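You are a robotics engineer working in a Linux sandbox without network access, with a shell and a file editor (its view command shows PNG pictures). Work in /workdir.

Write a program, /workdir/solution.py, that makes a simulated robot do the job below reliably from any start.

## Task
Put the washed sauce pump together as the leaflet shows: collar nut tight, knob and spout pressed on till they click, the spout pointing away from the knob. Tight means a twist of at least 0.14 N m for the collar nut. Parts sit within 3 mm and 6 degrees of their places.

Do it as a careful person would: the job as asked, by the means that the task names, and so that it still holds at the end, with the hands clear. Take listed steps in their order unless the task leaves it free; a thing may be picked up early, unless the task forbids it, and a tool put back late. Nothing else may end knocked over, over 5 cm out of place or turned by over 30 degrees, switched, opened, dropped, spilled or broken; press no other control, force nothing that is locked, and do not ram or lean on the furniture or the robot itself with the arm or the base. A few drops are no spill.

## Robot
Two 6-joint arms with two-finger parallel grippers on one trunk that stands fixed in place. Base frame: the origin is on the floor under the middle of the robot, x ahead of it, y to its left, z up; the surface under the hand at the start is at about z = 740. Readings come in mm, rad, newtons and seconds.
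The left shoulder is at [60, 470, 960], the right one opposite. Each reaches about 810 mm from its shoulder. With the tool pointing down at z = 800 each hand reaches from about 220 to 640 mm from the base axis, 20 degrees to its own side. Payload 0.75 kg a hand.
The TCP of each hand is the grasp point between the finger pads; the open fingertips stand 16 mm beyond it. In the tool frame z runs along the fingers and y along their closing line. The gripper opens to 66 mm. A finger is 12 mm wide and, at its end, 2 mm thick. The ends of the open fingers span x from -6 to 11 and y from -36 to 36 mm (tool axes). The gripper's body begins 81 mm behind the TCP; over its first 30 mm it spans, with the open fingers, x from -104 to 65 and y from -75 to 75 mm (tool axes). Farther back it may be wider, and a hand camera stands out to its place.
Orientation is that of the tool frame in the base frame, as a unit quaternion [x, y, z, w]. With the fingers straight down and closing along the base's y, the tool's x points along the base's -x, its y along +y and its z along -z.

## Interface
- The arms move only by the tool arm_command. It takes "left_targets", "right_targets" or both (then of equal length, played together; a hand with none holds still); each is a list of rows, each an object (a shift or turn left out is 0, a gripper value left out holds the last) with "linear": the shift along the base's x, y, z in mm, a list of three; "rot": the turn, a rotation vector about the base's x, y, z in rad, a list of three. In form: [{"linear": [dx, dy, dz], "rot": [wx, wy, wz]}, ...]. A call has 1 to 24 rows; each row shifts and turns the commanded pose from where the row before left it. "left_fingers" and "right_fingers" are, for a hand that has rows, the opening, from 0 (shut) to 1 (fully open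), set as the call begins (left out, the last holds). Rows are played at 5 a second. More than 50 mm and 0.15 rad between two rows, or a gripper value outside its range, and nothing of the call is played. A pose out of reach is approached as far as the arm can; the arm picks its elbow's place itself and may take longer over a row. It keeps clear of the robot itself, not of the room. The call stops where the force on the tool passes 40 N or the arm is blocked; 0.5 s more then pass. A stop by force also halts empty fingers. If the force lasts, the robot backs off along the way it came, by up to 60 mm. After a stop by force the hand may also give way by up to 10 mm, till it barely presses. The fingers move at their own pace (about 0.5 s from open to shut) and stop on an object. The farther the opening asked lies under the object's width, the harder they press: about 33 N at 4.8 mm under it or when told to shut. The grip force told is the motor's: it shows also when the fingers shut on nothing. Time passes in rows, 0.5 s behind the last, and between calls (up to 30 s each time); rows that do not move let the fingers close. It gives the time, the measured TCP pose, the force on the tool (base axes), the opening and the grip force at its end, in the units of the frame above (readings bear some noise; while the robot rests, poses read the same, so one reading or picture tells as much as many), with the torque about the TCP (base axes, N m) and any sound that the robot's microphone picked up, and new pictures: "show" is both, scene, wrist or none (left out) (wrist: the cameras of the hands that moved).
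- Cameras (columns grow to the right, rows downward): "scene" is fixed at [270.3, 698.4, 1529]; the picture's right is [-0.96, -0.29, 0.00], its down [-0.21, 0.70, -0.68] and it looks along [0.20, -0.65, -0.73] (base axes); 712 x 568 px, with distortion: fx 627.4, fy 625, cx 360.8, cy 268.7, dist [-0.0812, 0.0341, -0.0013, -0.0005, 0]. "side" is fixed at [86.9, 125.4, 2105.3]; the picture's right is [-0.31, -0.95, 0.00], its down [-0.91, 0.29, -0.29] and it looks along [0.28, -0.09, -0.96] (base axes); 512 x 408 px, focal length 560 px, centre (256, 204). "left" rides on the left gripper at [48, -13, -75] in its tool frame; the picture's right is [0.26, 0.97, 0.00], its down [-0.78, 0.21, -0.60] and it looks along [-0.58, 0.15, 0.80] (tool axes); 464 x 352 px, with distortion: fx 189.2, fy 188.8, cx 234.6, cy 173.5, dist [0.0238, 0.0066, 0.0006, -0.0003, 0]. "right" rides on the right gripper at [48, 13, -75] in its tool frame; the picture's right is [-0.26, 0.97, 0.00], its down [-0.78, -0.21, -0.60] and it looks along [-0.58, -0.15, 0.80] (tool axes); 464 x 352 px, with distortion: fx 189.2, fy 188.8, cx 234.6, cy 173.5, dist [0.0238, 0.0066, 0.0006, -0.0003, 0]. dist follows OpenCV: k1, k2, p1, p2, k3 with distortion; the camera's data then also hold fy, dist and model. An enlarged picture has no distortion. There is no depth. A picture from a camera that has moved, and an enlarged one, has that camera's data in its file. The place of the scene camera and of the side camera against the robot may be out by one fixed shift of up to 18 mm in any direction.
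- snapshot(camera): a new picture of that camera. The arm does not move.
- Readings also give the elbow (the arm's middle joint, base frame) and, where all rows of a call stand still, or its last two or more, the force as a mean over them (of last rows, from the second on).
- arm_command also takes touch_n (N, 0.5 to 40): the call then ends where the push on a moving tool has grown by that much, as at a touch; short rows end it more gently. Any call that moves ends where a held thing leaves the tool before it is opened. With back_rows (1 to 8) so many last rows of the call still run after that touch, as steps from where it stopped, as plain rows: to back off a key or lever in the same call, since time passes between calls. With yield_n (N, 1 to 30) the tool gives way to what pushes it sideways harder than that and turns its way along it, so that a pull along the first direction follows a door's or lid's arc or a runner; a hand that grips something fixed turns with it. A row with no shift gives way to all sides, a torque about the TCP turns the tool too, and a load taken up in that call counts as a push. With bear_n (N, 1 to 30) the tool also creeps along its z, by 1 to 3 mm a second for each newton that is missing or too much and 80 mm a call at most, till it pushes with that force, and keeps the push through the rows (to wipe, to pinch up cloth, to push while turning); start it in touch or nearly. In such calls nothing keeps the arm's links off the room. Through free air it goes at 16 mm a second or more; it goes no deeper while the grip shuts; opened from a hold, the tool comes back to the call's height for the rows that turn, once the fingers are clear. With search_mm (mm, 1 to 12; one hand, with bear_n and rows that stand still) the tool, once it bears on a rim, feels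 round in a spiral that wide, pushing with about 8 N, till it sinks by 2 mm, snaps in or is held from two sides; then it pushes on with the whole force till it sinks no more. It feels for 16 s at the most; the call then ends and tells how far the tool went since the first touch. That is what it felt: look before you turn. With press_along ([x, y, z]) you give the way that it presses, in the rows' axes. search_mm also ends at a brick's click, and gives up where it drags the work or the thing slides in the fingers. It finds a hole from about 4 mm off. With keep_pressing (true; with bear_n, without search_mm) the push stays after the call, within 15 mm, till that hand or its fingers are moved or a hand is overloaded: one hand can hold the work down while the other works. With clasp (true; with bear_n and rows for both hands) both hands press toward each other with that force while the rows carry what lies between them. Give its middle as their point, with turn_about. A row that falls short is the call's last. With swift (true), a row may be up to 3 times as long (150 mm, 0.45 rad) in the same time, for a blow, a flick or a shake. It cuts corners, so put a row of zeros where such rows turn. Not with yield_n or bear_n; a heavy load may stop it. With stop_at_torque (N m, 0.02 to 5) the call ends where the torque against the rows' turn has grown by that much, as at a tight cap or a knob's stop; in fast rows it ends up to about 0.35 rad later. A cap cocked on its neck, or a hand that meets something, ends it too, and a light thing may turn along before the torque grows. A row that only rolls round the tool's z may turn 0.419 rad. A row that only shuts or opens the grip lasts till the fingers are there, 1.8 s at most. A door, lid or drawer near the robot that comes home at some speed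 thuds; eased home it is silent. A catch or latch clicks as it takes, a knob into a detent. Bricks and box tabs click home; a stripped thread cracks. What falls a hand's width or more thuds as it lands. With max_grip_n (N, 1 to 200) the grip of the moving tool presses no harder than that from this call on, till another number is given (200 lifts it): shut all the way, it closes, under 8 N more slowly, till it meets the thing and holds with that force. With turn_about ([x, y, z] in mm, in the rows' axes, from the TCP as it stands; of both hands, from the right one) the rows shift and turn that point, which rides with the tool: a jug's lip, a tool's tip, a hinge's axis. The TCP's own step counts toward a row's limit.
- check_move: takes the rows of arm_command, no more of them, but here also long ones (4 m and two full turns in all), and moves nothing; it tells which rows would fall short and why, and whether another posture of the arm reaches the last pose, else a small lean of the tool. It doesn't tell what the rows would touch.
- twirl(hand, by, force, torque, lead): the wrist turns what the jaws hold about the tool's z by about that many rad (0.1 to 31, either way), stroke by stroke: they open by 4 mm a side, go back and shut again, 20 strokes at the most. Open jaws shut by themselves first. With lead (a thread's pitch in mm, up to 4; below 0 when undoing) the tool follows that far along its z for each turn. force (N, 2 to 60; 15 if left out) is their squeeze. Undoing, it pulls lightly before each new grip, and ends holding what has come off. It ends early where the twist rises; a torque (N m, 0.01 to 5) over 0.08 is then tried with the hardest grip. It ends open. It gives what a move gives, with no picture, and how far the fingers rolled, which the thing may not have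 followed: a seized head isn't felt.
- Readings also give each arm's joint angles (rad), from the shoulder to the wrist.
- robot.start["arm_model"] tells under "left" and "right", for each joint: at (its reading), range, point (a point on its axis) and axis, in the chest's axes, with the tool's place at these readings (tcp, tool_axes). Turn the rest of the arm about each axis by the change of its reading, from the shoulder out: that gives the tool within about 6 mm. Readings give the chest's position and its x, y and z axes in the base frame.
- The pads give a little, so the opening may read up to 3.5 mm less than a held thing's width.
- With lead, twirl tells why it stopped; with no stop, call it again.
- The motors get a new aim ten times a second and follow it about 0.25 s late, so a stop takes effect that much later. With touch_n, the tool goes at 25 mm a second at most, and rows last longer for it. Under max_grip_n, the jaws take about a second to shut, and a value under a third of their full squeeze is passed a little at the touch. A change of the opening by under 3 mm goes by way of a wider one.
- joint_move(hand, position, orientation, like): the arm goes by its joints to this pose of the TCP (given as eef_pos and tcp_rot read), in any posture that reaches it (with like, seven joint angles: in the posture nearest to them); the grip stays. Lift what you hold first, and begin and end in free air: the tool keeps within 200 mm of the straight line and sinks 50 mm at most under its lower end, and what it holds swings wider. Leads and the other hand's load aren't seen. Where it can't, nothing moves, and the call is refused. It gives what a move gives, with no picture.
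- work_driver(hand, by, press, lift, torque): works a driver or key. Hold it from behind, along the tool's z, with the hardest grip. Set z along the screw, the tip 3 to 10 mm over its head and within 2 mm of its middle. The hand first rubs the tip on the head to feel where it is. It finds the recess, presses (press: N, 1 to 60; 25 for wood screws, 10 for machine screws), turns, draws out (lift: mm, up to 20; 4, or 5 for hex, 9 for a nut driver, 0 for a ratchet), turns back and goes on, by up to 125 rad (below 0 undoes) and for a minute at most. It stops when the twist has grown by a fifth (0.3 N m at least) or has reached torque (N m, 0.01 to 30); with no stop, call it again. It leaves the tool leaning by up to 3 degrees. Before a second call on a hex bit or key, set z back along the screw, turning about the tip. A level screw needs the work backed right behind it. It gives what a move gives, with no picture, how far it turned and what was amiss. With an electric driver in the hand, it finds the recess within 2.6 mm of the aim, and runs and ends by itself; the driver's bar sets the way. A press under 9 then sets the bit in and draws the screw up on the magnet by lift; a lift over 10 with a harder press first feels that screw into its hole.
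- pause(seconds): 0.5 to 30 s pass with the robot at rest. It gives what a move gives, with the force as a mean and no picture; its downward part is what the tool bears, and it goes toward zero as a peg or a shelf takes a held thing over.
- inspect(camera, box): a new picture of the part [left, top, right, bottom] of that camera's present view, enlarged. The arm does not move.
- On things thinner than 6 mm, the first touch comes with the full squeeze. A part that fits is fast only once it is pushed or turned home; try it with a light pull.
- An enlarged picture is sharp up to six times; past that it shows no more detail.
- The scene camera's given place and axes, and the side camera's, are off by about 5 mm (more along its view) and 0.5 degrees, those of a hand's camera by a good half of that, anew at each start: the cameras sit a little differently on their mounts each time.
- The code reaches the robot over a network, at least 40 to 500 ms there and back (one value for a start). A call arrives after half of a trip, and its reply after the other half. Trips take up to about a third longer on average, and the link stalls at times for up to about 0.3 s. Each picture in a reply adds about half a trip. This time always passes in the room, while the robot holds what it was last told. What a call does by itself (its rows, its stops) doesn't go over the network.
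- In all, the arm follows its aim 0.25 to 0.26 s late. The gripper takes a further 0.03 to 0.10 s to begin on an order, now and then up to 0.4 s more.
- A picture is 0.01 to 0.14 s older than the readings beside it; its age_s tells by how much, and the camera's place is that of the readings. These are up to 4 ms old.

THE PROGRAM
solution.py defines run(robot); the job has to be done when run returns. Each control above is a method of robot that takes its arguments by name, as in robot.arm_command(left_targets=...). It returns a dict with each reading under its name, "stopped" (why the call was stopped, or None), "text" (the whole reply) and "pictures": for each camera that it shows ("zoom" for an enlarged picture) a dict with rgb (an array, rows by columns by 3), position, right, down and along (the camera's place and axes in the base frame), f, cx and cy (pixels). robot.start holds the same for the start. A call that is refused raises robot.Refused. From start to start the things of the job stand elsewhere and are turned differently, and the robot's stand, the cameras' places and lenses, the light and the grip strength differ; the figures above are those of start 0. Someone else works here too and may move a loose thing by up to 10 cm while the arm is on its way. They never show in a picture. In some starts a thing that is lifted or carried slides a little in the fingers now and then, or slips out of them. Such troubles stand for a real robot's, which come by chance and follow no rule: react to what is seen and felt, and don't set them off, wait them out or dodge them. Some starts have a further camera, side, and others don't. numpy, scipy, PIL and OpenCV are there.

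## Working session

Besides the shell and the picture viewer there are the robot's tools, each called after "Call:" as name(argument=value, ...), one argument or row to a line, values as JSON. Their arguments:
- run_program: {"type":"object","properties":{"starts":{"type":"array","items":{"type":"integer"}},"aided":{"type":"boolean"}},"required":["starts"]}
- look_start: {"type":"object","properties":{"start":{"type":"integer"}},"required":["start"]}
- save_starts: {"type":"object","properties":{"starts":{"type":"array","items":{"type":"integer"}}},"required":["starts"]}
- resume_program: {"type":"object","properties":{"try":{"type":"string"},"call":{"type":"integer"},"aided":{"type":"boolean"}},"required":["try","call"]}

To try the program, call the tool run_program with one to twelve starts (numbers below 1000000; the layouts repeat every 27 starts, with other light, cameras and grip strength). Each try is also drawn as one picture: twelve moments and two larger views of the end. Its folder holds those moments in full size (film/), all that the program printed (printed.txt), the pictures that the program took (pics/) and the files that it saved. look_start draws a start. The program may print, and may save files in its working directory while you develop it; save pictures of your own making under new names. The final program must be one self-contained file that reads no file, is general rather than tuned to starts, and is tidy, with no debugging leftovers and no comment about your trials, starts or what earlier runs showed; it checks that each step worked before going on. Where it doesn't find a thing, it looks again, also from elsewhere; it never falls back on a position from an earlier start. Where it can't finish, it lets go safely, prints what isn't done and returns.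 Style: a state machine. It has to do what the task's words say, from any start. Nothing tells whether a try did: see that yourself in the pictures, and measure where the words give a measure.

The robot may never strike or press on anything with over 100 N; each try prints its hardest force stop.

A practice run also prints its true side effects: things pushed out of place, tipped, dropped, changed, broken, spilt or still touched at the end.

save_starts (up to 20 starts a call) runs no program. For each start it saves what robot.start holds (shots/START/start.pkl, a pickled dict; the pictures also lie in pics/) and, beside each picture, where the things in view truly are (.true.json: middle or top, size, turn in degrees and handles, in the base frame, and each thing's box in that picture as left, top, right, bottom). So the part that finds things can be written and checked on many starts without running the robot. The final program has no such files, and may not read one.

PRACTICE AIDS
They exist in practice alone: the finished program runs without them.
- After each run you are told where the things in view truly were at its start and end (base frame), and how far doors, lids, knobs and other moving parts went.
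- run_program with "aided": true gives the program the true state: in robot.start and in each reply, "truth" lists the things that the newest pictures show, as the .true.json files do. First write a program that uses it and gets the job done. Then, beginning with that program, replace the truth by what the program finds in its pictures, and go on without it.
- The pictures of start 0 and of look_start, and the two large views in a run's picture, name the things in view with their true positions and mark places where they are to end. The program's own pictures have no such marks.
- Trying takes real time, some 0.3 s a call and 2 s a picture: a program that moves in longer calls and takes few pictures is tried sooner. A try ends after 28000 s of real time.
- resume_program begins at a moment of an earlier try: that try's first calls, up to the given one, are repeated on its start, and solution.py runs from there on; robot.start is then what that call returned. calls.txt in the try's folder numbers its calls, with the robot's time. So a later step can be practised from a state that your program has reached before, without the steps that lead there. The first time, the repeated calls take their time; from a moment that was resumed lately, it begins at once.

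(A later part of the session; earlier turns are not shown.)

```bash
cd /workdir && cat src/d_vision.py
```

```text
# ---------------------------------------------------------------- fitting shapes to pictures

GRAIN, CLOSE = 64, 2.4


class Thing:
    """Something with a pose, which may ride on a parent: a part, a fixture, a piece of the robot or a camera."""

    def __init__(self, shape=None, local=None, parent=None, margin=0.5):
        self.shape, self.local, self.parent, self.margin = shape, local, parent, margin

    @property
    def T(self):
        return self.parent.T @ self.local if self.parent else self.local

    @T.setter
    def T(self, T):
        self.local = inv(self.parent.T) @ T if self.parent else T

    @property
    def middle(self):
        return apply(self.T, self.shape.middle)

    def attach(self, parent):
        self.parent, self.T = parent, self.T

    def rides(self, other):
        return self is other or (self.parent is not None and self.parent.rides(other))

    def distance(self, points):
        return self.shape.distance(apply(inv(self.T), points))


def disc(size):
    return cv2.getStructuringElement(cv2.MORPH_ELLIPSE, (size, size))


def told_pose(picture):
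    R = np.c_[picture["right"], picture["down"], picture["along"]]
    return pose(Rotation.from_matrix(R).as_matrix(), picture["position"])


class View:
    """One picture, the eye that took it and the things that may stand in its way."""

    def __init__(self, picture, eye, screens=()):
        self.rgb, self.eye, self.screens = np.asarray(picture["rgb"]), eye, list(screens)
        self.f = np.array([picture["f"], picture.get("fy", picture["f"])])
        self.centre = np.array([picture["cx"], picture["cy"]]) - 0.5
        self.lens = picture.get("dist", np.zeros(5))
        self.size = np.array(self.rgb.shape[1::-1])
        self.cache = {}

    def project(self, points):
        """Pixels and depths of points."""
        c = (points - self.eye.T[:3, 3]) @ self.eye.T[:3, :3]
        xy = np.clip(c[..., :2] / np.maximum(c[..., 2:], 1), -3, 3)
        if np.any(self.lens):
            k1, k2, p1, p2, _ = self.lens
            r2 = dot(xy, xy)[..., None]
            xy = xy * (1 + k1 * r2 + k2 * r2 * r2 + 2 * (xy @ (p2, p1))[..., None]) + r2 * (p2, p1)
        return xy * self.f + self.centre, c[..., 2]

    def frames(self, points, border=3):
        uv, depth = self.project(points)
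        return (depth > 15) & (uv > border).all(-1) & (uv < self.size - 1 - border).all(-1)

    def sees(self, points, owner=None, screens=None):
        """Which points are in the picture and not hidden."""
        seen, eye = self.frames(points), self.eye.T[:3, 3]
        others = [s for s in (self.screens if screens is None else screens) if s is not owner]
        for thing in ([owner] if owner else []) + others:
            way, off = unit(points - eye), thing.middle - eye
            near = seen & (norm(np.cross(way, off)) < thing.shape.radius + thing.margin)
            if near.any():
                back = inv(thing.T)
                margin = -0.4 if thing is owner else thing.margin
                seen[near] = ~thing.shape.hides(apply(back, points[near]), apply(back, eye), margin)
        return seen

    def taken_by(self, *shapes):
        """Which pixels the things of these shapes take up."""
        mask = np.zeros(self.size[::-1], np.uint8)
        for thing in self.screens:
            if thing.shape in shapes:
                uv, depth = self.project(apply(thing.T, thing.shape.touch))
                cv2.fillConvexPoly(mask, cv2.convexHull(np.int32(uv[depth >= min(15, depth.max())])), 1)
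        return mask > 0

    def slopes(self, blur):
        """Colour gradients along columns and rows, as whole numbers: the picture's grain comes to GRAIN."""
        if blur not in self.cache:
            tone = cv2.GaussianBlur(np.log(self.rgb + np.float32(25)), (0, 0), blur)
            if tone.ndim == 3:
                tone = tone @ np.float32([[1, 2, 1], [1, -2, 1], [1, 0, -2]]) / 3
            grain = max(np.median(norm(np.atleast_3d(cv2.Scharr(tone, -1, 1, 0)[::4, ::4]))), 0.085 / blur)
            self.cache[blur] = [np.atleast_3d(cv2.Scharr(tone, -1, *way, scale=GRAIN / float(grain)).astype(np.int16))
                                for way in ((1, 0), (0, 1))]
        return self.cache[blur]

    def slope_products(self, blur):
        gx, gy = self.slopes(blur)
        return [np.einsum("ijk,ijk->ij", a, b, dtype=np.float32) / GRAIN ** 2 for a, b in ((gx, gx), (gx, gy), (gy, gy))]

    def looks(self, colour):
        """How much (0 to 1) each pixel has a colour. The board gives the measure of light and of a warm or cool cast."""
        if not {"tones", colour} & set(self.cache):
            tones = np.log(cv2.blur(self.rgb, (3, 3)) + np.float32(6))
            tones = tones @ np.float32([[1 / 3, 1, 0], [1 / 3, -1, -1], [1 / 3, 0, 1]])
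            some = tones[::5, ::5].reshape(-1, 3)
            green = some[(some[:, 1] < -0.17) & (some[:, 1] > -0.6) & (some[:, 2] < -0.14)]
            board = np.median(green, 0) if len(green) > len(some) / 30 else np.array([4.4, -0.34, -0.28])
            measure = np.float32(np.r_[board[0], board @ (0, 0.43, -0.52) * np.array([1, -1.1])])
            self.cache["tones"] = np.float16(tones - measure).transpose(2, 0, 1), board - measure
        if colour not in self.cache:
            (light, red, blue), board = map(np.float32, self.cache["tones"])
            if colour == "yellow":
                much = ramp(blue, -0.47, -0.72) * ramp(red, -0.15, 0)
            elif colour == "red":
                much = ramp(red, 0.35, 0.55) * ramp(blue, -0.6, -0.4)
            elif colour == "cream":
                much = ramp(np.hypot(red - 0.03, blue + 0.15), 0.16, 0.08)
            else:
                bare = np.minimum(np.hypot(red - board[1], blue - board[2]), np.hypot(red - 0.155, blue + 0.265))
                tint = np.hypot(red + 0.01, blue + 0.03)
                grey = ramp(bare - tint / 2, -0.07, 0.06) * ramp(tint, 0.4, 0.3)
                much = {"steel": grey, "white": grey * ramp(light, -0.4, 0.2),
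                        "black": np.maximum(grey * ramp(light, 1.0, -0.45), ramp(light, -0.55, -1.0))}[colour]
            self.cache[colour] = np.float16(much)
        return self.cache[colour]

    def colour_at(self, colour, points):
        column, row = np.clip(np.rint(self.project(points)[0]), 0, self.size - 1).astype(int).T
        return np.float32(self.looks(colour)[row, column])

    def scale(self, point):
        """Pixels to the mm at a point."""
        return self.f[0] / max(self.project(point)[1], 40)

    def plain(self, thing):
        """This view and the thing, but for open work that shows small: then both have its gaps filled."""
        scale = self.scale(thing.middle)
        if not thing.shape.envelope or scale > CLOSE:
            return self, thing
        if "filled" not in self.cache:
            gap, (xx, _, yy) = max(int(5 * scale), 3) | 1, self.slope_products(1.0)
            busy = np.clip(12 * np.sqrt(xx + yy), 30, 255).astype(np.uint8)
            busy = cv2.dilate(cv2.erode(cv2.erode(cv2.dilate(busy, disc(gap)), disc(gap + 2)), disc(gap)), disc(gap))
            wire = cv2.dilate(np.uint8(255 * self.looks("steel")), disc(gap)) * ramp(np.float32(busy), 60, 150) / 255
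            view = self.cache["filled"] = copy.copy(self)
            view.rgb, view.cache = busy, {"steel": np.float16(wire)}
        self.cache["filled"].screens = [screen for screen in self.screens if screen is not thing]
        return self.cache["filled"], Thing(thing.shape.envelope, pose(), thing)

    def edges_near(self, uv, normal, reach):
        """Offsets and strengths (0 to 1) of the best few edges along each normal."""
        steps = np.arange(-reach - 1, reach + 2)
        at = (uv[:, None] + steps[None, :, None] * normal[:, None]).astype(np.float32)
        gx, gy = (np.atleast_3d(cv2.remap(g, at, None, cv2.INTER_CUBIC)) for g in self.slopes(1.6 if reach > 9 else 1.0))
        nx, ny = normal.T[..., None, None] / GRAIN
        across, along = norm(gx * nx + gy * ny), norm(gy * nx - gx * ny)
        before, here, after = across[:, :-2], across[:, 1:-1], across[:, 2:]
        clear = np.maximum(here - 1.5 * along[:, 1:-1] - 1.5, 0) * ((here > before) & (here >= after))
        offset = steps[1:-1] + np.clip(0.5 * (after - before) / np.maximum(2 * here - before - after, 1e-6), -1, 1)
        strength = clear / (clear + 6)
        best = np.argsort(-strength * (1 - 0.5 * abs(offset) / reach), 1)[:, :5]
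        return np.take_along_axis(offset, best, 1), np.take_along_axis(strength, best, 1)


def elbow_room(uv):
    """Weights for pixels that add up to one in each small square of the picture."""
    _, cell, crowd = np.unique((uv // 12) @ (1, 4096), return_inverse=True, return_counts=True)
    return 1 / crowd[cell]


class Outline:
    """The edges of one thing that one view should show."""

    def __init__(self, view, thing, most=500):
        view, thing = self.view, self.thing = view.plain(thing)
        shape = thing.shape
        for more in 1, 3:
            index, border = shape.outline(apply(inv(thing.T), view.eye.T[:3, 3]), more * most)
            seen = view.sees(apply(thing.T, shape.edge[index]), thing)
            if seen.sum() > most / 4:
                break
        self.points, self.way, self.border = shape.edge[index[seen]], unit(shape.way[index[seen]]), border[seen]

    def pixels(self):
        """Where the edges fall, and their normals there."""
        uv = self.view.project(apply(self.thing.T, self.points))[0]
        way = unit(self.view.project(apply(self.thing.T, self.points + 0.1 * self.way))[0] - uv)
        return uv, way[:, ::-1] * (1, -1)

    def measure(self, reach):
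        """Looks for the edges within so many pixels of where they should be."""
        view, points = self.view, apply(self.thing.T, self.points)
        self.uv, self.normal = self.pixels()
        self.offset, self.strength = view.edges_near(self.uv, self.normal, reach)
        self.pull = np.stack([dot(view.project(points + 0.05 * e)[0] - self.uv, self.normal) / 0.05
                              for e in (X, Y, Z)], 1)
        self.trust = np.where(self.border, 1.0, 0.3) * elbow_room(self.uv)

    def follows(self, mover):
        """1 if the edges go with the mover, -1 if the eye does, 0 if both do or neither."""
        return self.thing.rides(mover) - self.view.eye.rides(mover)

    def lever(self, mover):
        """How far each edge moves in the picture for each of the six ways that the mover can step."""
        return self.follows(mover) * np.c_[self.pull, np.cross(apply(self.thing.T, self.points) - mover.T[:3, 3], self.pull)]

    def match(self, moved, width):
        """The offset that each edge asks for, and its weight, once the edges have moved by so much."""
        vote = self.strength * np.exp(-0.5 * ((self.offset - moved[:, None]) / width) ** 2)
        total = vote.sum(1)
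        sharp = vote ** 2
        return (sharp * self.offset).sum(1) / (sharp.sum(1) + 1e-30), self.trust * total / (total + 0.15)

    def support(self, within=1.5):
        """For each edge, how plainly (0 to 1) the picture shows it where it should be."""
        offset, strength = self.view.edges_near(*self.pixels(), int(2 * within) + 1)
        return np.minimum(1, 2.5 * (strength * np.exp(-0.5 * (offset / within) ** 2)).max(1))


def outlines(views, things, most=500):
    found = [Outline(view, thing, most) for view in views for thing in things
             if view.frames(apply(thing.T, thing.shape.edge[::23])).any()]
    return [o for o in found if len(o.points) >= 6]


def fit(views, things, free, reaches=(12, 7, 4, 3), most=500):
    """Moves things and eyes till the outlines lie on the pictures' edges.

    free maps each thing or eye that may move, parents first, to the information matrix of its present pose.
    Gives the covariance of the steps of them all, in that order.
    """
    slot = {mover: slice(6 * i, 6 * i + 6) for i, mover in enumerate(free)}
    home = {mover: Thing(None, mover.local, mover.parent) for mover in free}
    prior = np.zeros((6 * len(free),) * 2)
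    for mover, s in slot.items():
        prior[s, s] = free[mover]
    for round_, reach in enumerate(reaches):
        if round_ % 2 == 0:
            lines = outlines(views, things, most)
        for line in lines:
            line.measure(reach)
            line.J = np.hstack([line.lever(mover) for mover in free])
        back = np.concatenate([step_to(mover.T, home[mover].T) for mover in free])
        step = np.zeros(len(prior))
        for width in np.geomspace(0.6 * reach, max(0.2 * reach, 0.8), 6):
            H, g = prior.copy(), prior @ back
            for line in lines:
                target, weight = line.match(line.J @ step, width)
                weighted = line.J.T * (weight / max(0.6, width / 2) ** 2)
                H += weighted @ line.J
                g += weighted @ target
            step = np.linalg.solve(H, g)
        for mover, s in reversed(slot.items()):
            mover.T = nudge(mover.T, step[s])
    return inv(H)


def support(views, things, within=1.5):
    """The share of the things' outlines that the views bear out."""
    lines = outlines(views, things, 250)
    shown = [line.support(within)[line.border] for line in lines]
    return np.concatenate(shown + [np.zeros(3)]).mean()


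def explained(views, thing):
    """The length of the thing's edges that the views show, less that of those they don't."""
    return sum((line.support(2) - 0.45) @ elbow_room(line.pixels()[0]) for line in outlines(views, [thing], 900))


def evidence(views, thing):
    """How well (0 to 1) outline and colours bear out that the thing is there, and how much of it should show."""
    total = shown = 0
    for view, thing in [view.plain(thing) for view in views]:
        index = thing.shape.front(apply(inv(thing.T), view.eye.T[:3, 3]), 80)
        points = apply(thing.T, thing.shape.skin[index])
        seen, colours = view.sees(points, thing), thing.shape.colour[index]
        if seen.sum() > 4:
            coloured = sum(view.colour_at(c, points[seen & (colours == c)]).sum() for c in set(colours)) / seen.sum()
            within = np.clip(0.4 * view.scale(thing.middle), 1.3, 4)
            enough = 0.3 if view.scale(thing.middle) > CLOSE else 0.7
            total += seen.mean() * support([view], [thing], within) * ramp(coloured, enough / 7, enough)
            shown += seen.mean()
    return total / (shown + 0.1), shown


def edge_maps(view, cell):
    """For eight directions of the normal, how plainly an edge runs through each cell of the picture."""
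    if ("maps", cell) not in view.cache:
        xx, xy, yy = view.slope_products(1.0 if cell < 4 else 1.6)
        size = np.sqrt(np.hypot(xx - yy, 2 * xy))
        size = np.maximum(size - 0.7 * cv2.blur(size, (7, 7)) - 1, 0)
        size, way = size / (size + 2), np.arctan2(2 * xy, xx - yy)
        maps = []
        for k in range(8):
            m = size * np.clip(3 * np.cos(way - np.float32(k * np.pi / 4)) - 1.7, 0, 1)
            m = cv2.GaussianBlur(cv2.dilate(m, np.ones((cell + 1, cell + 1))), (0, 0), 0.4 * cell)[::cell, ::cell]
            maps.append(m - 0.7 * cv2.blur(m, (9, 9)))
        view.cache["maps", cell] = np.pad(np.array(maps), ((0, 0), (1, 1), (1, 1)))
    return view.cache["maps", cell]


def edge_score(view, uv, normal, cell):
    maps = edge_maps(view, cell)
    k = np.rint(np.arctan2(normal[..., 1], normal[..., 0]) * 8 / np.pi).astype(int) % 8
    at = np.clip(uv / cell + 1.5, 0, np.array(maps.shape[:0:-1]) - 1).astype(int)
    return maps[k, at[..., 1], at[..., 0]]


def hunt(views, things, mover, steps, cell, keep=4):
    """The few poses, out of the mover's pose nudged by each step, that put most outline on edges."""
    score = np.zeros(len(steps))
    turns, origin = Rotation.from_rotvec(steps[:, 3:]).as_matrix(), mover.T[:3, 3]
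    for line in (line for line in outlines(views, things, 100) if line.follows(mover)):
        points = apply(line.thing.T, np.vstack([line.points, line.points + 0.1 * line.way])) - origin
        for part in np.array_split(np.arange(len(steps)), len(steps) // 500 + 1):
            if line.follows(mover) < 0:
                moved = (points - steps[part, None, :3]) @ turns[part]
            else:
                moved = points @ turns[part].transpose(0, 2, 1) + steps[part, None, :3]
            uv, ahead = np.split(line.view.project(moved + origin)[0], 2, 1)
            found = edge_score(line.view, uv, (ahead - uv)[..., ::-1] * (1, -1), cell)
            score[part] += found @ np.where(line.border, 1, 0.3) * min(1, np.ptp(uv[0], axis=0).max() / cell / 12)
    best, size = [], steps.std(0) + 1e-9
    for i in np.argsort(-score)[:60]:
        if len(best) < keep and all(norm((steps[i] - steps[j]) / size) > 0.7 for j in best):
            best.append(i)
    return [nudge(mover.T, steps[i]) for i in best]


def likely_poses(view, shape, rests, spots):
    """Ways for a shape to rest on the spots, each with how well it suits the view's edges and colours."""
    eye, colours = view.eye.T[:3, 3], sorted(set(shape.colour))
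    scale = view.f[0] / np.median(view.project(spots)[1])
    cell = max(3, round(2.2 * scale))
    view, thing = view.plain(Thing(shape, shift(spots.mean(0))))
    tinted = [np.pad(cv2.blur(np.float32(view.looks(c)), (cell, cell))[::cell, ::cell], 1) for c in colours]
    maps = np.vstack([edge_maps(view, cell), tinted])
    fingers, blind = (np.pad(view.taken_by(*FINGERS, *more)[::cell, ::cell], 1) for more in ([], [JAR]))
    maps[:, fingers] = 0
    maps[:, blind] = np.maximum(maps[:, blind].T, [0.05] * 8 + [0.47] * len(colours)).T
    strides = np.int32([1, maps.shape[2]])
    index = (view.project(spots)[0] / cell + 1.5).astype(np.int32) @ strides
    near = cv2.dilate(cv2.blur(np.max(tinted, 0), (3, 3)), disc(int(shape.radius * scale / cell) + 5 | 1))
    spots, index = (a[near.take(index, mode="clip") > 0.5] for a in (spots, index))
    blocks, found = (spots[:, :2] // (0.12 * view.f[0] / scale)) @ (1, 100), []
    for block in np.unique(blocks):
        here = np.flatnonzero(blocks == block)
        middle = spots[here].mean(0)
        ways = np.rint(5 * unit((eye - middle) @ rests[:, :3, :3])).tolist()
        points, tints = (np.array(a) for a in zip(*[thing.shape.aspect(tuple(way)) for way in ways]))
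        uv = (view.project(apply(rests, points) + middle)[0] - view.project(middle)[0]) / cell
        rim, _, outside, inside = np.split(np.rint(uv).astype(np.int32) @ strides, [40, 80, 100], 1)
        rim += np.rint(heading(uv[:, 40:80] - uv[:, :40]) * 8 / np.pi + 4).astype(int) % 8 * maps[0].size
        inside += (8 + np.searchsorted(colours, tints)) * maps[0].size
        for some in np.array_split(here, len(here) * len(rests) // 30000 + 1):
            spot, rest = np.nonzero(maps.take(index[some, None, None] + inside[:, ::4], mode="clip").mean(-1) > 0.45)
            score = sum(weight * maps.take(index[some[spot], None] + offsets[rest], mode="clip").mean(-1)
                        for weight, offsets in ((3, rim), (1, inside), (-0.6, outside + 8 * maps[0].size)))
            found += [(score[i], shift(spots[some[spot[i]]]) @ rests[rest[i]]) for i in np.argsort(-score)[:25]]
    return found


def distinct(found, keep):
    """The best few scored poses that differ from each other."""
    best = []
    for _, T in sorted(found, key=lambda f: -f[0])[:300]:
        if len(best) < keep and all(norm(step_to(T, other) / np.repeat((15, 0.7), 3)) > 1 for other in best):
            best.append(T)
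    return best


def scatter(n, mm, degrees):
    """Steps strewn evenly up to these limits; the first is no step."""
    even = (np.outer(np.arange(n), np.sqrt([7, 11, 13, 2, 3, 5])) + 0.5) % 1 * 2 - 1
    return even * np.r_[np.ones(3) * mm, np.ones(3) * degrees * DEG]


def best_fit(views, things, mover, poses, known, reaches=(12, 7, 4, 3)):
    """Fits the mover from each of these poses and keeps the one that the pictures bear out best."""
    results = []
    for mover.T in poses:
        fit(views, things, {mover: known}, reaches, 250)
        results.append((support(views, things), mover.T))
    share, mover.T = max(results, key=lambda r: r[0])
    return share


def steps_at(T, frame, steps):
    """Steps along and round the axes of a frame, as steps of the pose T."""
    shifts, turns, arm = steps[:, :3] @ frame[:3, :3].T, steps[:, 3:] @ frame[:3, :3].T, T[:3, 3] - frame[:3, 3]
    return np.c_[shifts + Rotation.from_rotvec(turns).apply(arm) - arm, turns]


def track(views, things, mover, frame, mm, degrees, tries=500):
    """Fits a mover that may be off by about so many mm and degrees along and round the axes of a frame."""
    scale = max(view.scale(frame[:3, 3]) for view in views)
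    steps = steps_at(mover.T, frame, 2 * scatter(tries, mm, degrees))
    poses = [mover.T] + hunt(views, things, mover, steps, max(3, round(1.2 * scale)), 2)
    reaches = [max(3, round(r * scale)) for r in (2.4, 1.6, 1, 0.8)]
    return best_fit(views, things, mover, poses, spread_at(mover.T, frame, mm, degrees), reaches)


class Camera:
    """One of the robot's cameras, which can be asked for pictures."""

    def __init__(self, robot, name, eye):
        self.robot, self.name, self.eye = robot, name, eye
        self.first = View(robot.start["pictures"][name], eye)

    def whole(self, screens):
        return View(self.robot.snapshot(camera=self.name)["pictures"][self.name], self.eye, screens)

    def window(self, points):
        uv = np.clip(self.first.project(points)[0], 0, self.first.size)
        return uv.min(0), uv.max(0)

    def enlarge(self, middle, share):
        size = np.ceil(self.first.size * np.clip(share, 1 / 6, 1))
        corner = np.clip(np.rint(middle - size / 2), 0, self.first.size - size)
        window = np.r_[corner, corner + size].astype(int).tolist()
        return self.robot.inspect(camera=self.name, box=window)["pictures"]["zoom"]

    def close_up(self, points, screens):
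        low, high = self.window(points)
        return View(self.enlarge((low + high) / 2, max((high - low) / self.first.size)), self.eye, screens)

    def mosaic(self, points, mm_a_pixel, screens):
        """One sharp view of all these points, put together from enlarged pictures."""
        (low, high), size = self.window(points), self.first.size
        share = np.clip(mm_a_pixel * self.first.f[0] / self.first.project(points.mean(0))[1], 1 / 6, 1)
        counts = np.ceil((high - low + 1) / (0.93 * share * size)).astype(int)
        tiles = [self.enlarge(low + (high - low) * (np.array(cell) + 0.5) / counts, share) for cell in np.ndindex(*counts)]
        f = tiles[0]["f"]
        centres = [np.array([tile["cx"], tile["cy"]]) * f / tile["f"] for tile in tiles]
        centre = np.max(centres, 0)
        total = np.zeros((*(centre - np.min(centres, 0) + size).astype(int)[::-1], 4), np.float32)
        for tile, own in zip(tiles, centres):
            fade = np.float32(np.outer(*map(np.hanning, tile["rgb"].shape[:2])) + 1e-4)[..., None]
            total += cv2.warpAffine(np.dstack([tile["rgb"] * fade, fade]), np.c_[np.eye(2) * f / tile["f"], centre - own],
                                    total.shape[1::-1], borderMode=cv2.BORDER_REPLICATE)
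        rgb = (total[..., :3] / total[..., 3:]).astype(np.uint8)
        return View({"rgb": rgb, "f": f, "cx": centre[0], "cy": centre[1]}, self.eye, screens)
```

```bash
cd /workdir && cat src/e_arm.py; cat dev/h.py; cat dev/rp.py dev/ov.py
```

```text
# ---------------------------------------------------------------- one arm

UPPER, CROOK, FORE, HAND = np.hypot(59.55, 300), np.arctan2(59.55, 300), 300.0, 199.75
LOWEST = np.array([-3.054, -1.815, 0.035, -3.054, -1.833, -3.054])
HIGHEST = np.array([3.054, 1.222, 3.107, 3.054, 2.199, 3.054])
STIFFNESS = np.array([100, 220, 220, 55, 110, 25])


def weight_on(q):
    """Roughly the torque that the arm's weight puts on each joint (N m)."""
    (_, _, _, s3, s4, _), (_, _, _, c3, c4, _) = np.sin(q).T, np.cos(q).T
    s, c = np.sin(q.T[1] + q.T[2]), np.cos(q.T[1] + q.T[2])
    elbow = 4 * s + 0.8 * (s * c4 + c * c3 * s4)
    return np.array([0 * s, 6 * np.sin(q.T[1] + CROOK) + elbow, elbow, -0.8 * s * s3 * s4,
                     0.8 * (c * s4 + s * c3 * c4), 0 * s]).T


class Linkage:
    """Where joint readings truly put a hand: the arm's geometry, with errors that are learnt from its camera.

    The errors are a step of the whole arm, an offset and a sag of each joint, and a passing step of the hand.
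    """
    PASSING = np.r_[[1.5] * 3, [0.5 * DEG] * 3] ** 2
    GRAIN = np.r_[[0.4] * 3, [0.08 * DEG] * 3] ** 2

    def __init__(self, side, q):
        self.side, self.shoulder = side, np.array([60, -470 * side, 960.0])
        self.errors = np.zeros(24)
        self.doubt = np.diag(np.r_[np.r_[[30] * 3, np.array([0.5, 0.5, 0.7, 0.7, 0.7, 1, 4, 3, 4]) * DEG,
                                         0, 0.002, 0.002, 0.015, 0.015, 0] ** 2, self.PASSING])
        self.learn(q, self.true_pose(q), inv(inv(self.pose_doubt(q)) + spread(12, 90)))

    def frames(self, q):
        """The frames of the six joints and of the tool, by the book."""
        q, s = np.asarray(q).T, self.side
        links = (shift(self.shoulder) @ about(2, s * q[0]), about(1, q[1]),
                 shift((59.55, 0, 300)) @ about(1, q[2] - np.pi / 2), shift(FORE * X) @ about(0, s * q[3]),
                 about(1, q[4]), about(0, s * q[5]), shift(HAND * X) @ about(1, np.pi / 2))
        return list(itertools.accumulate(links, np.matmul))

    def jacobian(self, q):
        *joints, tool = self.frames(q)
        axes = np.array([T[:3, k] * (1 if k == 1 else self.side) for T, k in zip(joints, (2, 1, 1, 0, 1, 0))])
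        return np.c_[np.cross(axes, tool[:3, 3] - np.array(joints)[:, :3, 3]), axes].T

    def book_joints(self, T):
        """Joint angles for tool poses by the book, always with the wrist bent the same way."""
        wrist = T[..., :3, 3] - HAND * T[..., :3, 2] - self.shoulder
        way, span = np.arctan2(wrist[..., 1], wrist[..., 0]), np.clip(norm(wrist), 20, UPPER + FORE - 1e-3)
        slope = angle(wrist, Z)
        upper = slope - np.arccos((UPPER ** 2 + span ** 2 - FORE ** 2) / (2 * UPPER * span)) - CROOK
        fore = slope + np.arccos((FORE ** 2 + span ** 2 - UPPER ** 2) / (2 * FORE * span))
        M = about(1, np.pi / 2 - fore) @ about(2, -way) @ T
        return np.stack([self.side * way, upper, fore - upper,
                         self.side * np.arctan2(M[..., 1, 2], -M[..., 2, 2]),
                         np.arccos(np.clip(M[..., 0, 2], -1, 1)),
                         self.side * np.arctan2(M[..., 0, 1], -M[..., 0, 0])], -1)

    def offsets(self, q, errors):
        return errors[6:12] + errors[12:18] * weight_on(q)

    def ends(self, errors):
        return shift(errors[:3]) @ turn(errors[3:6], self.shoulder), nudge(np.eye(4), errors[18:])

    def true_pose(self, q, errors=None):
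        errors = self.errors if errors is None else errors
        base, hand = self.ends(errors)
        return base @ self.frames(q + self.offsets(q, errors))[-1] @ hand

    def joints(self, T):
        """The readings at which the hand truly has these poses."""
        base, hand = self.ends(self.errors)
        true = self.book_joints(inv(base) @ T @ inv(hand))
        return true - self.offsets(true - self.offsets(true, self.errors), self.errors)

    def slopes(self, q):
        T = self.true_pose(q)
        return np.array([step_to(T, self.true_pose(q, self.errors + 1e-5 * e)) for e in np.eye(24)]).T / 1e-5

    def pose_doubt(self, q):
        J = self.slopes(q)
        return J @ self.doubt @ J.T

    def learn(self, q, T, doubt):
        """Takes in that the hand was seen at T, which leaves it in so much doubt."""
        J = self.slopes(q)
        before = J @ self.doubt @ J.T
        gain = self.doubt @ J.T @ inv(before)
        for _ in range(4):
            self.errors = self.errors + gain @ step_to(self.true_pose(q), T)
        self.doubt = self.doubt - gain @ (before - doubt) @ gain.T
        self.doubt = (self.doubt + self.doubt.T) / 2

    def forget(self, moved):
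        """Lets the passing error fade as the joints move."""
        kept = np.r_[np.ones(18), np.full(6, np.exp(-moved / 0.6))]
        self.errors, self.doubt = self.errors * kept, self.doubt * np.outer(kept, kept)
        self.doubt[18:, 18:] += np.diag((1 - kept[18:] ** 2) * self.PASSING + (moved > 0) * self.GRAIN)


class Lag:
    """How far a motor must aim past its joint to move it: sag and friction, both learnt as the arm moves."""
    SAG = np.array([0, 2.7, 2.4, 13, 10.5, 0]) / 1000
    DRAG = np.array([[4.5, 4.5, 5.5, 1.2, 1.5, 3.3], [0, 1.05, 0, 0, 0, 0]]) / 1000
    SCATTER = np.array([1.0, 2.6, 5, 3, 4.3, 4]) / 1000

    def __init__(self):
        self.learnt = np.tile([0.0, 1.0], (6, 1))
        self.doubt = np.array([np.diag([s, 0.25]) ** 2 for s in self.SCATTER])

    def terms(self, q, way):
        return np.c_[np.ones(6), way * (self.DRAG[0] + self.DRAG[1] * abs(weight_on(q)))]

    def lead(self, q, way):
        return dot(self.terms(q, way), self.learnt) - self.SAG * weight_on(q)

    def unsettle(self, much):
        self.doubt[:, 0, 0] += much * self.SCATTER ** 2

    def learn(self, q, way, lead, joints):
        terms = self.terms(q, way)
        spread_ = dot(self.doubt, terms[:, None])
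        gain = joints[:, None] * spread_ / (dot(spread_, terms) + self.SCATTER ** 2)[:, None]
        self.learnt += gain * np.clip(lead - self.lead(q, way), -5 * self.SCATTER, 5 * self.SCATTER)[:, None]
        self.doubt -= gain[:, :, None] * spread_[:, None]


class Trouble(Exception):
    """Something didn't go as planned."""


class Arm:
    """Moves one arm by its joints, making up for their friction, and keeps track of its hand."""

    def __init__(self, robot, name):
        self.robot, self.name, self.side = robot, name, 1 if name == "right" else -1
        self.q = np.delete(robot.start[name + "_joint angles"], 2)
        self.links = Linkage(self.side, self.q)
        self.hand, self.clicked = Thing(PALM, margin=3), False
        self.fingers = [Thing(shape, None, self.hand, 1.2) for shape in FINGERS]
        self.read(robot.start)
        self.eye = Thing(None, inv(self.links.frames(self.q)[-1]) @ told_pose(robot.start["pictures"][name]), self.hand)
        self.aim, self.way, self.lag = self.q, np.zeros(6), Lag()
        self.exerts = np.zeros(6)

    def read(self, reply):
        q = np.delete(reply[self.name + "_joint angles"], 2)
        missing = reply[self.name + "_eef_pos"] - self.links.frames(q)[-1][:3, 3]
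        q += np.clip(np.linalg.pinv(self.links.jacobian(q)[:3]) @ missing, -5e-4, 5e-4)
        self.links.forget(norm(q - self.q))
        self.q, self.hand.T = q, self.links.true_pose(q)
        self.force, self.torque = (np.array(reply[self.name + key]) for key in ("_wrist_force", "_ft_torque"))
        self.width, self.reply = reply[self.name + "_gripper_width"], reply
        self.clicked |= any(sound in str(reply.get("heard")) for sound in ("snap", "click"))
        for finger, side in zip(self.fingers, (1, -1)):
            finger.local = shift(side * self.width / 2 * Y)

    def jump(self, q):
        """Lets the robot find its own way to these joint angles, which also tells where it aims."""
        T = self.links.frames(q)[-1]
        self.read(self.robot.joint_move(hand=self.name, position=T[:3, 3].tolist(), like=np.insert(q, 2, 0).tolist(),
                                        orientation=Rotation.from_matrix(T[:3, :3]).as_quat().tolist()))
        self.aim, self.way = q, np.zeros(6)

    def send(self, aims, opening=None, **options):
        """Has the motors aim at these joint angles in turn."""
        poses, rows = self.links.frames(np.vstack([self.aim, *aims]))[-1], []
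        for step in map(step_to, poses, poses[1:]):
            n = int(max(norm(step[:3]) / 49, norm(step[3:]) / 0.147)) + 1
            rows += [{"linear": (step[:3] / n).tolist(), "rot": (step[3:] / n).tolist()}] * n
        if opening is not None:
            options[self.name + "_fingers"] = float(np.clip(opening / 66, 0, 1))
        for first in range(0, len(rows), 24):
            self.read(self.robot.arm_command(**{self.name + "_targets": rows[first:first + 24]}, **options))
            if why := self.reply["stopped"]:
                self.aim = self.q
                if "is now the measured" not in why:
                    self.jump(self.q + self.lag.lead(self.q, 0))
                raise Trouble(f"the {self.name} arm was {why}")
        self.aim = aims[-1]

    def give(self, q):
        """How far the joints give under the force and torque that the hand is to exert."""
        return self.exerts * np.repeat((0.001, 1), 3) @ self.links.jacobian(q) / STIFFNESS

    def follow(self, path, free=True, **options):
        """Takes the joints along a path. In free air, where they come to rest tells how they lag."""
        aims, last, driven, start = [], self.q, np.zeros(6, bool), self.q
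        for q in path:
            moves = abs(q - last) > 0.5 * Lag.SCATTER
            self.way, last = np.where(moves, np.sign(q - last), self.way), np.where(moves, q, last)
            driven |= moves
            aims.append(q + self.lag.lead(q, self.way) + self.give(q))
        self.lag.unsettle(0.05 + min(2 * norm(path[-1] - start), 1))
        self.send(aims, **options)
        if free:
            self.lag.learn(self.q, self.way, self.aim - self.q - self.give(self.q), driven)

    def line(self, goals, pace):
        """The joint path that takes the hand straight to each of these poses, at so many mm a row."""
        poses = [self.hand.T]
        for goal in goals:
            step = step_to(poses[-1], goal)
            n = int(max(norm(step[:3]), 250 * norm(step[3:])) / pace) + 1
            poses += [nudge(poses[-1], share * step) for share in np.arange(1, n + 1) / n]
        return np.unwrap(self.links.joints(np.array(poses)), axis=0)[1:]

    def glide(self, *goals, pace=10, **options):
        self.follow(self.line(goals, pace), **options)

    def settle(self, goal, run_up, across, up):
        """Comes to a pose from one side, a few times over if the hand comes to rest too far from it."""
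        for attempt in range(5):
            self.glide(shift(run_up) @ goal, shift(run_up / 2) @ goal, goal)
            miss = step_to(self.hand.T, goal) / (1 + 0.15 * attempt)
            if norm(miss[:2]) < across and abs(miss[2]) < up:
                break

    def grip(self, opening, force=200):
        self.send([self.aim] * 2, opening, max_grip_n=force)
import pickle,time,os,json,re,traceback,types
np.set_printoptions(precision=1,suppress=True,linewidth=220)
_G=globals()
class _Pk(pickle.Pickler):
    def persistent_id(self,o):
        if isinstance(o,Spy): return 'robot'
        if isinstance(o,Shape): return ('F',FINGERS.index(o)) if o in FINGERS else [k for k,v in _G.items() if v is o][0]
        if isinstance(o,type) and _G.get(o.__name__) is o and o.__module__==Job.__module__: return o.__name__
def _load(f,robot):
    u=type('U',(pickle.Unpickler,),dict(persistent_load=lambda s,k: robot if k=='robot' else FINGERS[k[1]] if isinstance(k,tuple) else _G[k]))(open(f,'rb'));return u.load()
def overlay(view,things,scale=1.5):
    im=(255*(view.rgb[:,:,::-1]/255)**.65).astype(np.uint8);scale=min(scale,1400/im.shape[1])
    im=cv2.warpAffine(im,np.array([[scale,0,0],[0,scale,0.]]),tuple((view.size*scale).astype(int)),flags=cv2.INTER_CUBIC)
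    for l in outlines([view],things,160):
        for p,b in zip(l.pixels()[0],l.border): cv2.circle(im,tuple(int(x) for x in p*scale*16),14,(0,0,255) if b else (255,255,0),-1,cv2.LINE_AA,4)
    return im
class Spy:
    def __init__(s,robot,n=0,out='.',rec=None):
        s.r,s.n,s.out,s.rec,s.views,s.job,s.truth,s.t=robot,n,out,rec,[],None,{},0;s.start=robot and robot.start
        for d in('ck','rec','dbg'): os.makedirs(f'{out}/{d}',exist_ok=True)
        s.log=open(f'{out}/log.txt','w');_G['SPY']=s
    def flush(s):
        for n,v in s.views:
            if s.job and s.job.scene: s.job.scene.screen([v]);cv2.imwrite(f'{s.out}/dbg/{n:03d}.jpg',overlay(v,s.job.scene.things+[f for a in s.job.arms for f in a.fingers if not a.parked]))
            if s.job and s.job.scene: pickle.dump(dict(eye=v.eye.T,things=[(getattr(t,'name','board'),t.T,t.parent is v.eye.parent) for t in s.job.scene.things],fingers=[f.T for a in s.job.arms for f in a.fingers if not a.parked]),open(f'{s.out}/dbg/{n:03d}.pkl','wb'))
        s.views=[]
    def __getattr__(s,name):
        if name.startswith('__'): raise AttributeError(name)
        if name=='Refused': return s.r.Refused if s.r else ZeroDivisionError
        def call(**k):
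            if name not in('inspect','snapshot'): s.flush()
            s.n+=1
            if s.rec:
                nm,k0,r=pickle.load(open(f'{s.rec}/rec/{s.n:03d}.pkl','rb'))
                if nm!=name: raise SystemExit(f'replay diverged at {s.n}: {name} vs {nm}')
            else:
                r=getattr(s.r,name)(**k);pickle.dump((name,k,dict(r)),open(f'{s.out}/rec/{s.n:03d}.pkl','wb'))
            s.t=r.get('t',s.t)
            if r.get('truth'): s.truth=r['truth']
            odd=[l for l in r.get('text','').split('\n') if l and not re.match(r'(t|left_\w+|right_\w+|\w+_joint angles|chest \w+):|.*picture|.*of its own|.*joints allow|taken|stops so far|.*mean force',l)]
            if odd: P('   !',' / '.join(odd)[:300])
            return r
        return call
def P(*a): QUIET or print(f'{SPY.n:3d}',*[f'{x:.2f}' if isinstance(x,float) else x for x in a],file=SPY.log,flush=True)
def st(a,b): s=step_to(a,b);return f'{s[:3]}{s[3:]/DEG}'
def _wrap(owner,name):
    def deco(f):
        old=_G[name] if owner is None else getattr(owner,name)
        new=functools.wraps(old)(lambda *a,**k: f(old,*a,**k))
        _G.__setitem__(name,new) if owner is None else setattr(owner,name,new)
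    return deco
for _n in('whole','close_up','mosaic'):
    @_wrap(Camera,_n)
    def _(old,*a,**k): v=old(*a,**k);SPY.views.append((SPY.n,v));return v
@_wrap(None,'track')
def _(old,views,things,m,*a,**k): T=m.T;r=old(views,things,m,*a,**k);P('   track',getattr(m,'name','eye'),r,st(T,m.T));return r
@_wrap(Worker,'orient')
def _(old,A): T=A.hand.T;v=old(A);P('   orient',support([v],[t for t in A.scene.things if t is not A.held]),st(T,A.hand.T),'at',A.hand.T[:3,3].round(),'pitch %.0f'%(pitch(A.hand.T)/DEG));return v
@_wrap(Worker,'find_fingers')
def _(old,A,v): T=A.eye.local;old(A,v);P('   fingers',support([v],A.fingers),st(T,A.eye.local))
@_wrap(Scene,'fit_loose')
def _(old,S,views,p,T,*a):
    r=old(S,views,p,T,*a)
    if a: P('   loose',p.name,r,int(explained(views,p)),st(T,p.T))
    return r
@_wrap(Scene,'find')
def _(old,S,views,p,*a,**k): 
    m=p.middle if p.local is not None else 0*X;r=old(S,views,p,*a,**k)
    if not r or norm(m-p.middle)>6: P('   find',p.name,r,r and p.middle.round())
    return r
@_wrap(Arm,'settle')
def _(old,A,goal,*a,**k): n=SPY.n;old(A,goal,*a,**k);P('   settle',SPY.n-n,step_to(A.hand.T,goal)[:3])
@_wrap(Arm,'grip')
def _(old,A,*a,**k): T=A.hand.T;old(A,*a,**k);P('   grip',A.width,A.reply[A.name+'_grasp_force'],step_to(T,A.hand.T)[:3],'F',A.force)
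@_wrap(Worker,'lower')
def _(old,A,place,twin):
    try: old(A,place,twin)
    except Trouble:
        if A.mate.post: A.mate.look_at(A.held,border=25)
        raise
    finally: P('   lower',(A.held.T-place.pose(-1)@twin)[2,3],'F',A.force)
@_wrap(Worker,'gauge')
def _(old,A,t,p,d):
    global QUIET
    rel=lambda: np.r_[A.held.middle-apply(t.T,p),rotvec(A.held.T@inv(R)@J@inv(A.scene.jar.T))/DEG];R,J=A.held.T,A.scene.jar.T;a=rel();QUIET=True
    try: old(A,t,p,d)
    finally: QUIET=False
    V=[v for n,v in SPY.views[-2:]];d=rel()-a;P('   gauge',*['%d'%(100*support([v],x)) for x in([A.held],A.scene.pump) for v in V],d[:3],d[3:],'miss',st(A.held.T@inv(SPY.job.twin),SPY.job.place.pose(-2)))
QUIET=False
@_wrap(Arm,'glide')
def _(old,A,*g,**k):
    old(A,*g,**k)
    if len(g)>10 and k.get('pace')==6: P('   stir',step_to(g[-1],A.hand.T)[:3],'F',A.force)
@_wrap(Job,'is_tight')
def _(old,J,axis):
    r=old(J,axis);T={t['name'].split()[-1]:t for t in SPY.truth}
    if J.twists[-1]-np.median(J.twists)>.07: P('   twist',J.turned/2/np.pi,J.twists[-1],np.median(J.twists),step_to(axis,J.nut_axis())[5]/DEG,J.scene.nut.local[2,3])
    return r
@_wrap(Arm,'follow')
def _(old,A,*a,**k):
    old(A,*a,**k)
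    if A.exerts[2]<-3.5: P('   push',A.exerts[2],A.hand.T[:3,3],A.force)
@_wrap(Scene,'lies_inside')
def _(old,S,v,p,m): P('   inside',float(v.colour_at("red", m + grid(*[np.arange(-8, 8.1,.5)] * 2, [0])).mean()),support([v],[S.body]));return old(S,v,p,m)
@_wrap(Route,'next_place')
def _(old,R,*a,**k):
    r=old(R,*a,**k)
    if r[0] is not R.goal: P('   RELAY',r[0].point(-1).round())
    return r
@_wrap(Scene,'review')
def _(old,*a):
    import fcntl,ctypes
    with open('/tmp/survey%d.lock'%(os.getpid()*7919%1009%3),'w') as f:
        try: r=old(*a);P('   review',len(a[1]),*['%d/%.1f'%(100*x,y) for x,y in r.values()]);return r
        finally: SPY.flush();[v.cache.clear() for v in a[1]];ctypes.CDLL('libc.so.6').malloc_trim(0)
DROPS={}
@_wrap(Arm,'send')
def _(old,A,aims,opening=None,**k):
    p=A.held
    if p and opening is None and DROPS.get(p.name):
        DROPS[p.name]-=1
        if not DROPS[p.name]:
            old(A,aims[:max(1,int(len(aims)*(.4+.6*(SPY.n*.37%1))))],**k);w=A.width;DROPS[p.name]=0
            old(A,[A.aim]*2,w+12);old(A,[A.aim]*5,0);P('INJECTED DROP',p.name,p.middle.round(),A.width)
            if A.width<w-2: raise Trouble('the held thing left the tool')
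    return old(A,aims,opening,**k)
def true_part(job):
    n=job.part.name.split()[-1]
    P('   true',*[f"{np.array(t['centre']).astype(int)} t{t['tilt']} y{t['yaw']:.0f}" for t in SPY.truth if t['name'].endswith(n)],'mine',job.part.middle.round() if job.part.local is not None else None)
def true_stack():
    tr=SPY.truth;tr=tr if isinstance(tr,list) else []
    j=[t for t in tr if t['name']=='sauce jar']
    if j: P('   TRUE',j[0]['centre'],j[0]['yaw'],*[f"| {t['name'].split()[-1]} {(np.array(t['centre'][:2])-j[0]['centre'][:2]).astype(int)} z{t['foot_top_z'][0]:.0f} t{t['tilt']} y{t['yaw']:.0f}" for t in tr if t is not j[0] and 'board' not in t['name'] and abs(np.array(t['centre'][:2])-j[0]['centre'][:2]).max()<75 and t['foot_top_z'][0]>753])
def drive(job,cfg):
    SPY.job=job;t0=time.time();k=0
    try:
        while job.state:
            k+=1;name=job.state.__name__;part=job.steps[0].part.name if job.steps else ''
            if name!='search': _Pk(open(f'{SPY.out}/ck/{SPY.n:03d}_{name}.pkl','wb')).dump(job)
            P(name.upper(),part,job.arm.name if job.arm else '','t=%.0f real=%.0f cpu=%.0f mem=%d'%(SPY.t,time.time()-t0,time.process_time(),__import__('resource').getrusage(0).ru_maxrss/1024))
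            if re.match(cfg.get('stop','^$'),f'{name} {part}') or k>cfg.get('states',400): break
            nt=len(job.troubles);job.advance()
            if len(job.troubles)>nt:
                e=job.troubles[-1];P('TROUBLE',str(e) if isinstance(e,Trouble) else 'BUG '+''.join(traceback.format_exception(e))[-900:]);job.troubles[-1]=str(e)
                if job.steps: true_part(job)
                if not isinstance(e,Trouble) and not cfg.get('bugs'): print('BUG');break
                if nt+1>=cfg.get('troubles',99): print('TROUBLES',part);break
            SPY.flush()
            if name in('plan','approach') and job.pick: P('   pick',job.pick.cost,job.pick.arm.name,job.pick.width)
            if name.startswith('check') or name=='search' and job.tugs: true_stack()
            if name=='check' and part=='spout': P('   ASKEW',job.askew)
            if name=='tug': P('   TUG',job.tugs[-1][2],job.arm.force)
            if name=='plan' and job.steps: true_part(job)
        if cfg.get('then'): exec(open('/workdir/dev/'+cfg['then']).read(),dict(_G,job=job))
    except Exception: P(traceback.format_exc()[-900:]);print('FAILED')
    SPY.flush()
def run(robot):
    cfg=json.load(open('/workdir/dev/cfg.json'));cv2.setNumThreads(1)
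    if cfg.get('resume'):
        f=cfg['resume'];job=_load(f,Spy(robot,int(os.path.basename(f).split('_')[0])))
        if cfg.get('patch'): exec(cfg['patch'],dict(_G,job=job))
    else:
        S=dict(robot.start)
        if int(sum(S['left_eef_pos'])*10)%100<100*cfg.get('noside',0): S['pictures']={k:v for k,v in S['pictures'].items() if k!='side'}
        pickle.dump(S,open('start.pkl','wb'));spy=Spy(robot);spy.start=S;job=Job(spy);P('CAMERAS',*S['pictures'])
        rng=np.random.default_rng(int(sum(S['right_eef_pos'])*10))
        DROPS.update({p.name:int(rng.integers(1,5)) for p in make_parts()[1:] if rng.random()<cfg.get('drops',0)/(1+3*(p.name=='ball')+(p.name=='ring'))});P('DROPS',DROPS)
    drive(job,cfg)
import sys;sys.path.insert(0,'/workdir/dev')
import glob,os
for _f in sorted(glob.glob('/workdir/src/*.py'))+['/workdir/dev/h.py']: exec(compile(open(_f).read(),_f,'exec'))
from mont import mont
def rdir(r): return sorted(glob.glob(f'/workdir/runs/*{r}'))[-1]
def replay(r,ck,out='/workdir/v/rp'):
    d=rdir(r);f=sorted(glob.glob(f'{d}/ck/{ck}*.pkl'))[0];job=_load(f,Spy(None,int(os.path.basename(f).split('_')[0]),out,d));SPY.job=job;return job
def rec(r,n): return pickle.load(open(f'{rdir(r)}/rec/{n:03d}.pkl','rb'))
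def snap(r,n,d=None):
    "view and things as they were believed after picture n"
    S=pickle.load(open(f'{d or rdir(r)}/dbg/{n:03d}.pkl','rb'));shapes={p.name:p for p in make_parts()} if not hasattr(snap,'s') else snap.s;snap.s=shapes
    th=[]
    for name,T,held in S['things']:
        t=copy.copy(shapes[name]) if name in shapes else Thing(BOARD if name=='board' else LEAFLET);t.local=T;t.name=name;t.held=held;th.append(t)
    F=[Thing(s,T,None,1.2) for s,T in zip(FINGERS*2,S['fingers'])]
    for f in F: f.name='finger'
    v=View(list(rec(r,n)[2]['pictures'].values())[0],Thing(None,S['eye']),th+F);v.n=n;v.things={t.name:t for t in th};return v
def fitdims(samples,build,p,rounds=(10,8,6,5,4,3,3,3),fixed=(),known=spread(1.5,3)):
    "samples: (view,thing); build(dict)->Shape"
    from scipy.spatial import cKDTree
    keys=[k for k in p if k not in fixed];B=lambda p: build(types.SimpleNamespace(**p))
    for reach in rounds:
        S=B(p);E=[B(dict(p,**{k:p[k]+1e-4})).edge for k in keys];tr=[cKDTree(e) for e in E];L=[]
        for v,t in samples:
            t.shape=S;l=outlines([v],[t],500)
            if not l: continue
            l=l[0];l.measure(reach);J=[]
            for e,k in zip(E,tr):
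                d,j=k.query(l.points);J.append(dot(((e[j]-l.points)*1e4*(d<.01)[:,None])@t.T[:3,:3].T,l.pull))
            l.J=np.c_[l.lever(t),np.array(J).T];l.c=np.r_[6*len(L)+np.arange(6),np.arange(-len(keys),0)];L.append(l)
        N=6*len(L)+len(keys);step=np.zeros(N)
        for w in np.geomspace(.6*reach,max(.2*reach,.8),6):
            H=np.diag(np.r_[np.tile(np.diag(known),len(L)),np.ones(len(keys))/.5**2]);g=np.zeros(N)
            for l in L:
                t,wt=l.match(l.J@step[l.c],w);W=l.J.T*(wt/max(.6,w/2)**2);H[np.ix_(l.c,l.c)]+=W@l.J;g[l.c]+=W@t
            step=np.linalg.solve(H,g)
        for l in L: l.thing.T=nudge(l.thing.T,step[l.c[:6]])
        for k,x in zip(keys,step[-len(keys):]): p[k]+=x
    S=B(p)
    for v,t in samples: t.shape=S
    sd=np.sqrt(np.diag(inv(H)))[-len(keys):];print(' '.join(f'{k}={p[k]:.2f}'+'?'*int(s>.2) for k,s in zip(keys,sd)),np.mean([support([v],[t]) for v,t in samples]).round(2))
def crop(v,t,size=380,things=None):
    uv=v.project(apply(t.T,t.shape.touch))[0];c=(uv.min(0)+uv.max(0))/2;h=np.ptp(uv,axis=0).max()*.56;k=size/2/h
    im=cv2.warpAffine((255*(v.rgb[:,:,::-1]/255)**.5).astype('uint8'),np.c_[np.eye(2)*k,(h-c)*k],(size,size),flags=cv2.INTER_CUBIC)
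    for l in outlines([v],things or [t],200):
        for p,b in zip(l.pixels()[0],l.border): cv2.circle(im,tuple(int(x) for x in (p-c+h)*k*16),14,(0,0,255) if b else (255,255,0),-1,cv2.LINE_AA,4)
    return im
def pics(state,part,runs='022_start*'):
    o=[]
    for d in sorted(glob.glob('/workdir/runs/'+runs)):
        L=[l.split() for l in open(d+'/log.txt') if 'real=' in l]
        for a,b in zip(L,L[1:]):
            if re.match(state,a[1]) and part in ' '.join(a[2:4]): o+=[(os.path.basename(d),n) for n in range(int(a[0])+1,int(b[0])+1) if os.path.exists(f'{d}/dbg/{n:03d}.pkl') and rec(os.path.basename(d),n)[0]=='inspect']
    return o
exec(open('/workdir/dev/rp.py').read())
Spy(None,0,'/workdir/v/rp');QUIET=True
def stitch(tiles,size):
    f = tiles[0]["f"]
    centres = [np.array([tile["cx"], tile["cy"]]) * f / tile["f"] for tile in tiles]
    centre = np.max(centres, 0)
    total = np.zeros((*(centre - np.min(centres, 0) + size).astype(int)[::-1], 4), np.float32)
    for tile, own in zip(tiles, centres):
        fade = np.float32(np.outer(*map(np.hanning, tile["rgb"].shape[:2])) + 1e-4)[..., None]
        total += cv2.warpAffine(np.dstack([tile["rgb"] * fade, fade]), np.c_[np.eye(2) * f / tile["f"], centre - own],total.shape[1::-1], borderMode=cv2.BORDER_REPLICATE)
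    return {"rgb": (total[..., :3] / total[..., 3:]).astype(np.uint8), "f": f, "cx": centre[0], "cy": centre[1]}
def first_survey(r):
    "views of the first survey and the scene as believed after it"
    d=rdir(r);f=sorted(glob.glob(d+'/ck/*_make_room.pkl'))[0];N=int(os.path.basename(f)[:3]);job=_load(f,SPY);V=[];tiles=[]
    for n in range(1,min(N,84)+1):
        nm,k,rp=rec(r,n)
        if nm=='inspect':
            tiles.append(rp['pictures']['zoom'])
            if os.path.exists(f'{d}/dbg/{n:03d}.pkl'):
                S=pickle.load(open(f'{d}/dbg/{n:03d}.pkl','rb'));F=[Thing(s,T,None,1.2) for s,T in zip(FINGERS*2,S['fingers'])] if k['camera'] in('left','right') else []
                v=View(stitch(tiles,np.array(tiles[0]['rgb'].shape[1::-1])),Thing(None,S['eye']),F);v.cam=k['camera'];V.append(v);tiles=[]
    return job.scene,V
def off(p,T,T0):
    return norm(apply(T,p.shape.middle)-apply(T0,p.shape.middle)),min(norm(step_to(T@w,T0)[3:]) for w in p.twins[::max(1,len(p.twins)//48)])/DEG*(p.shape is not BALL)
```

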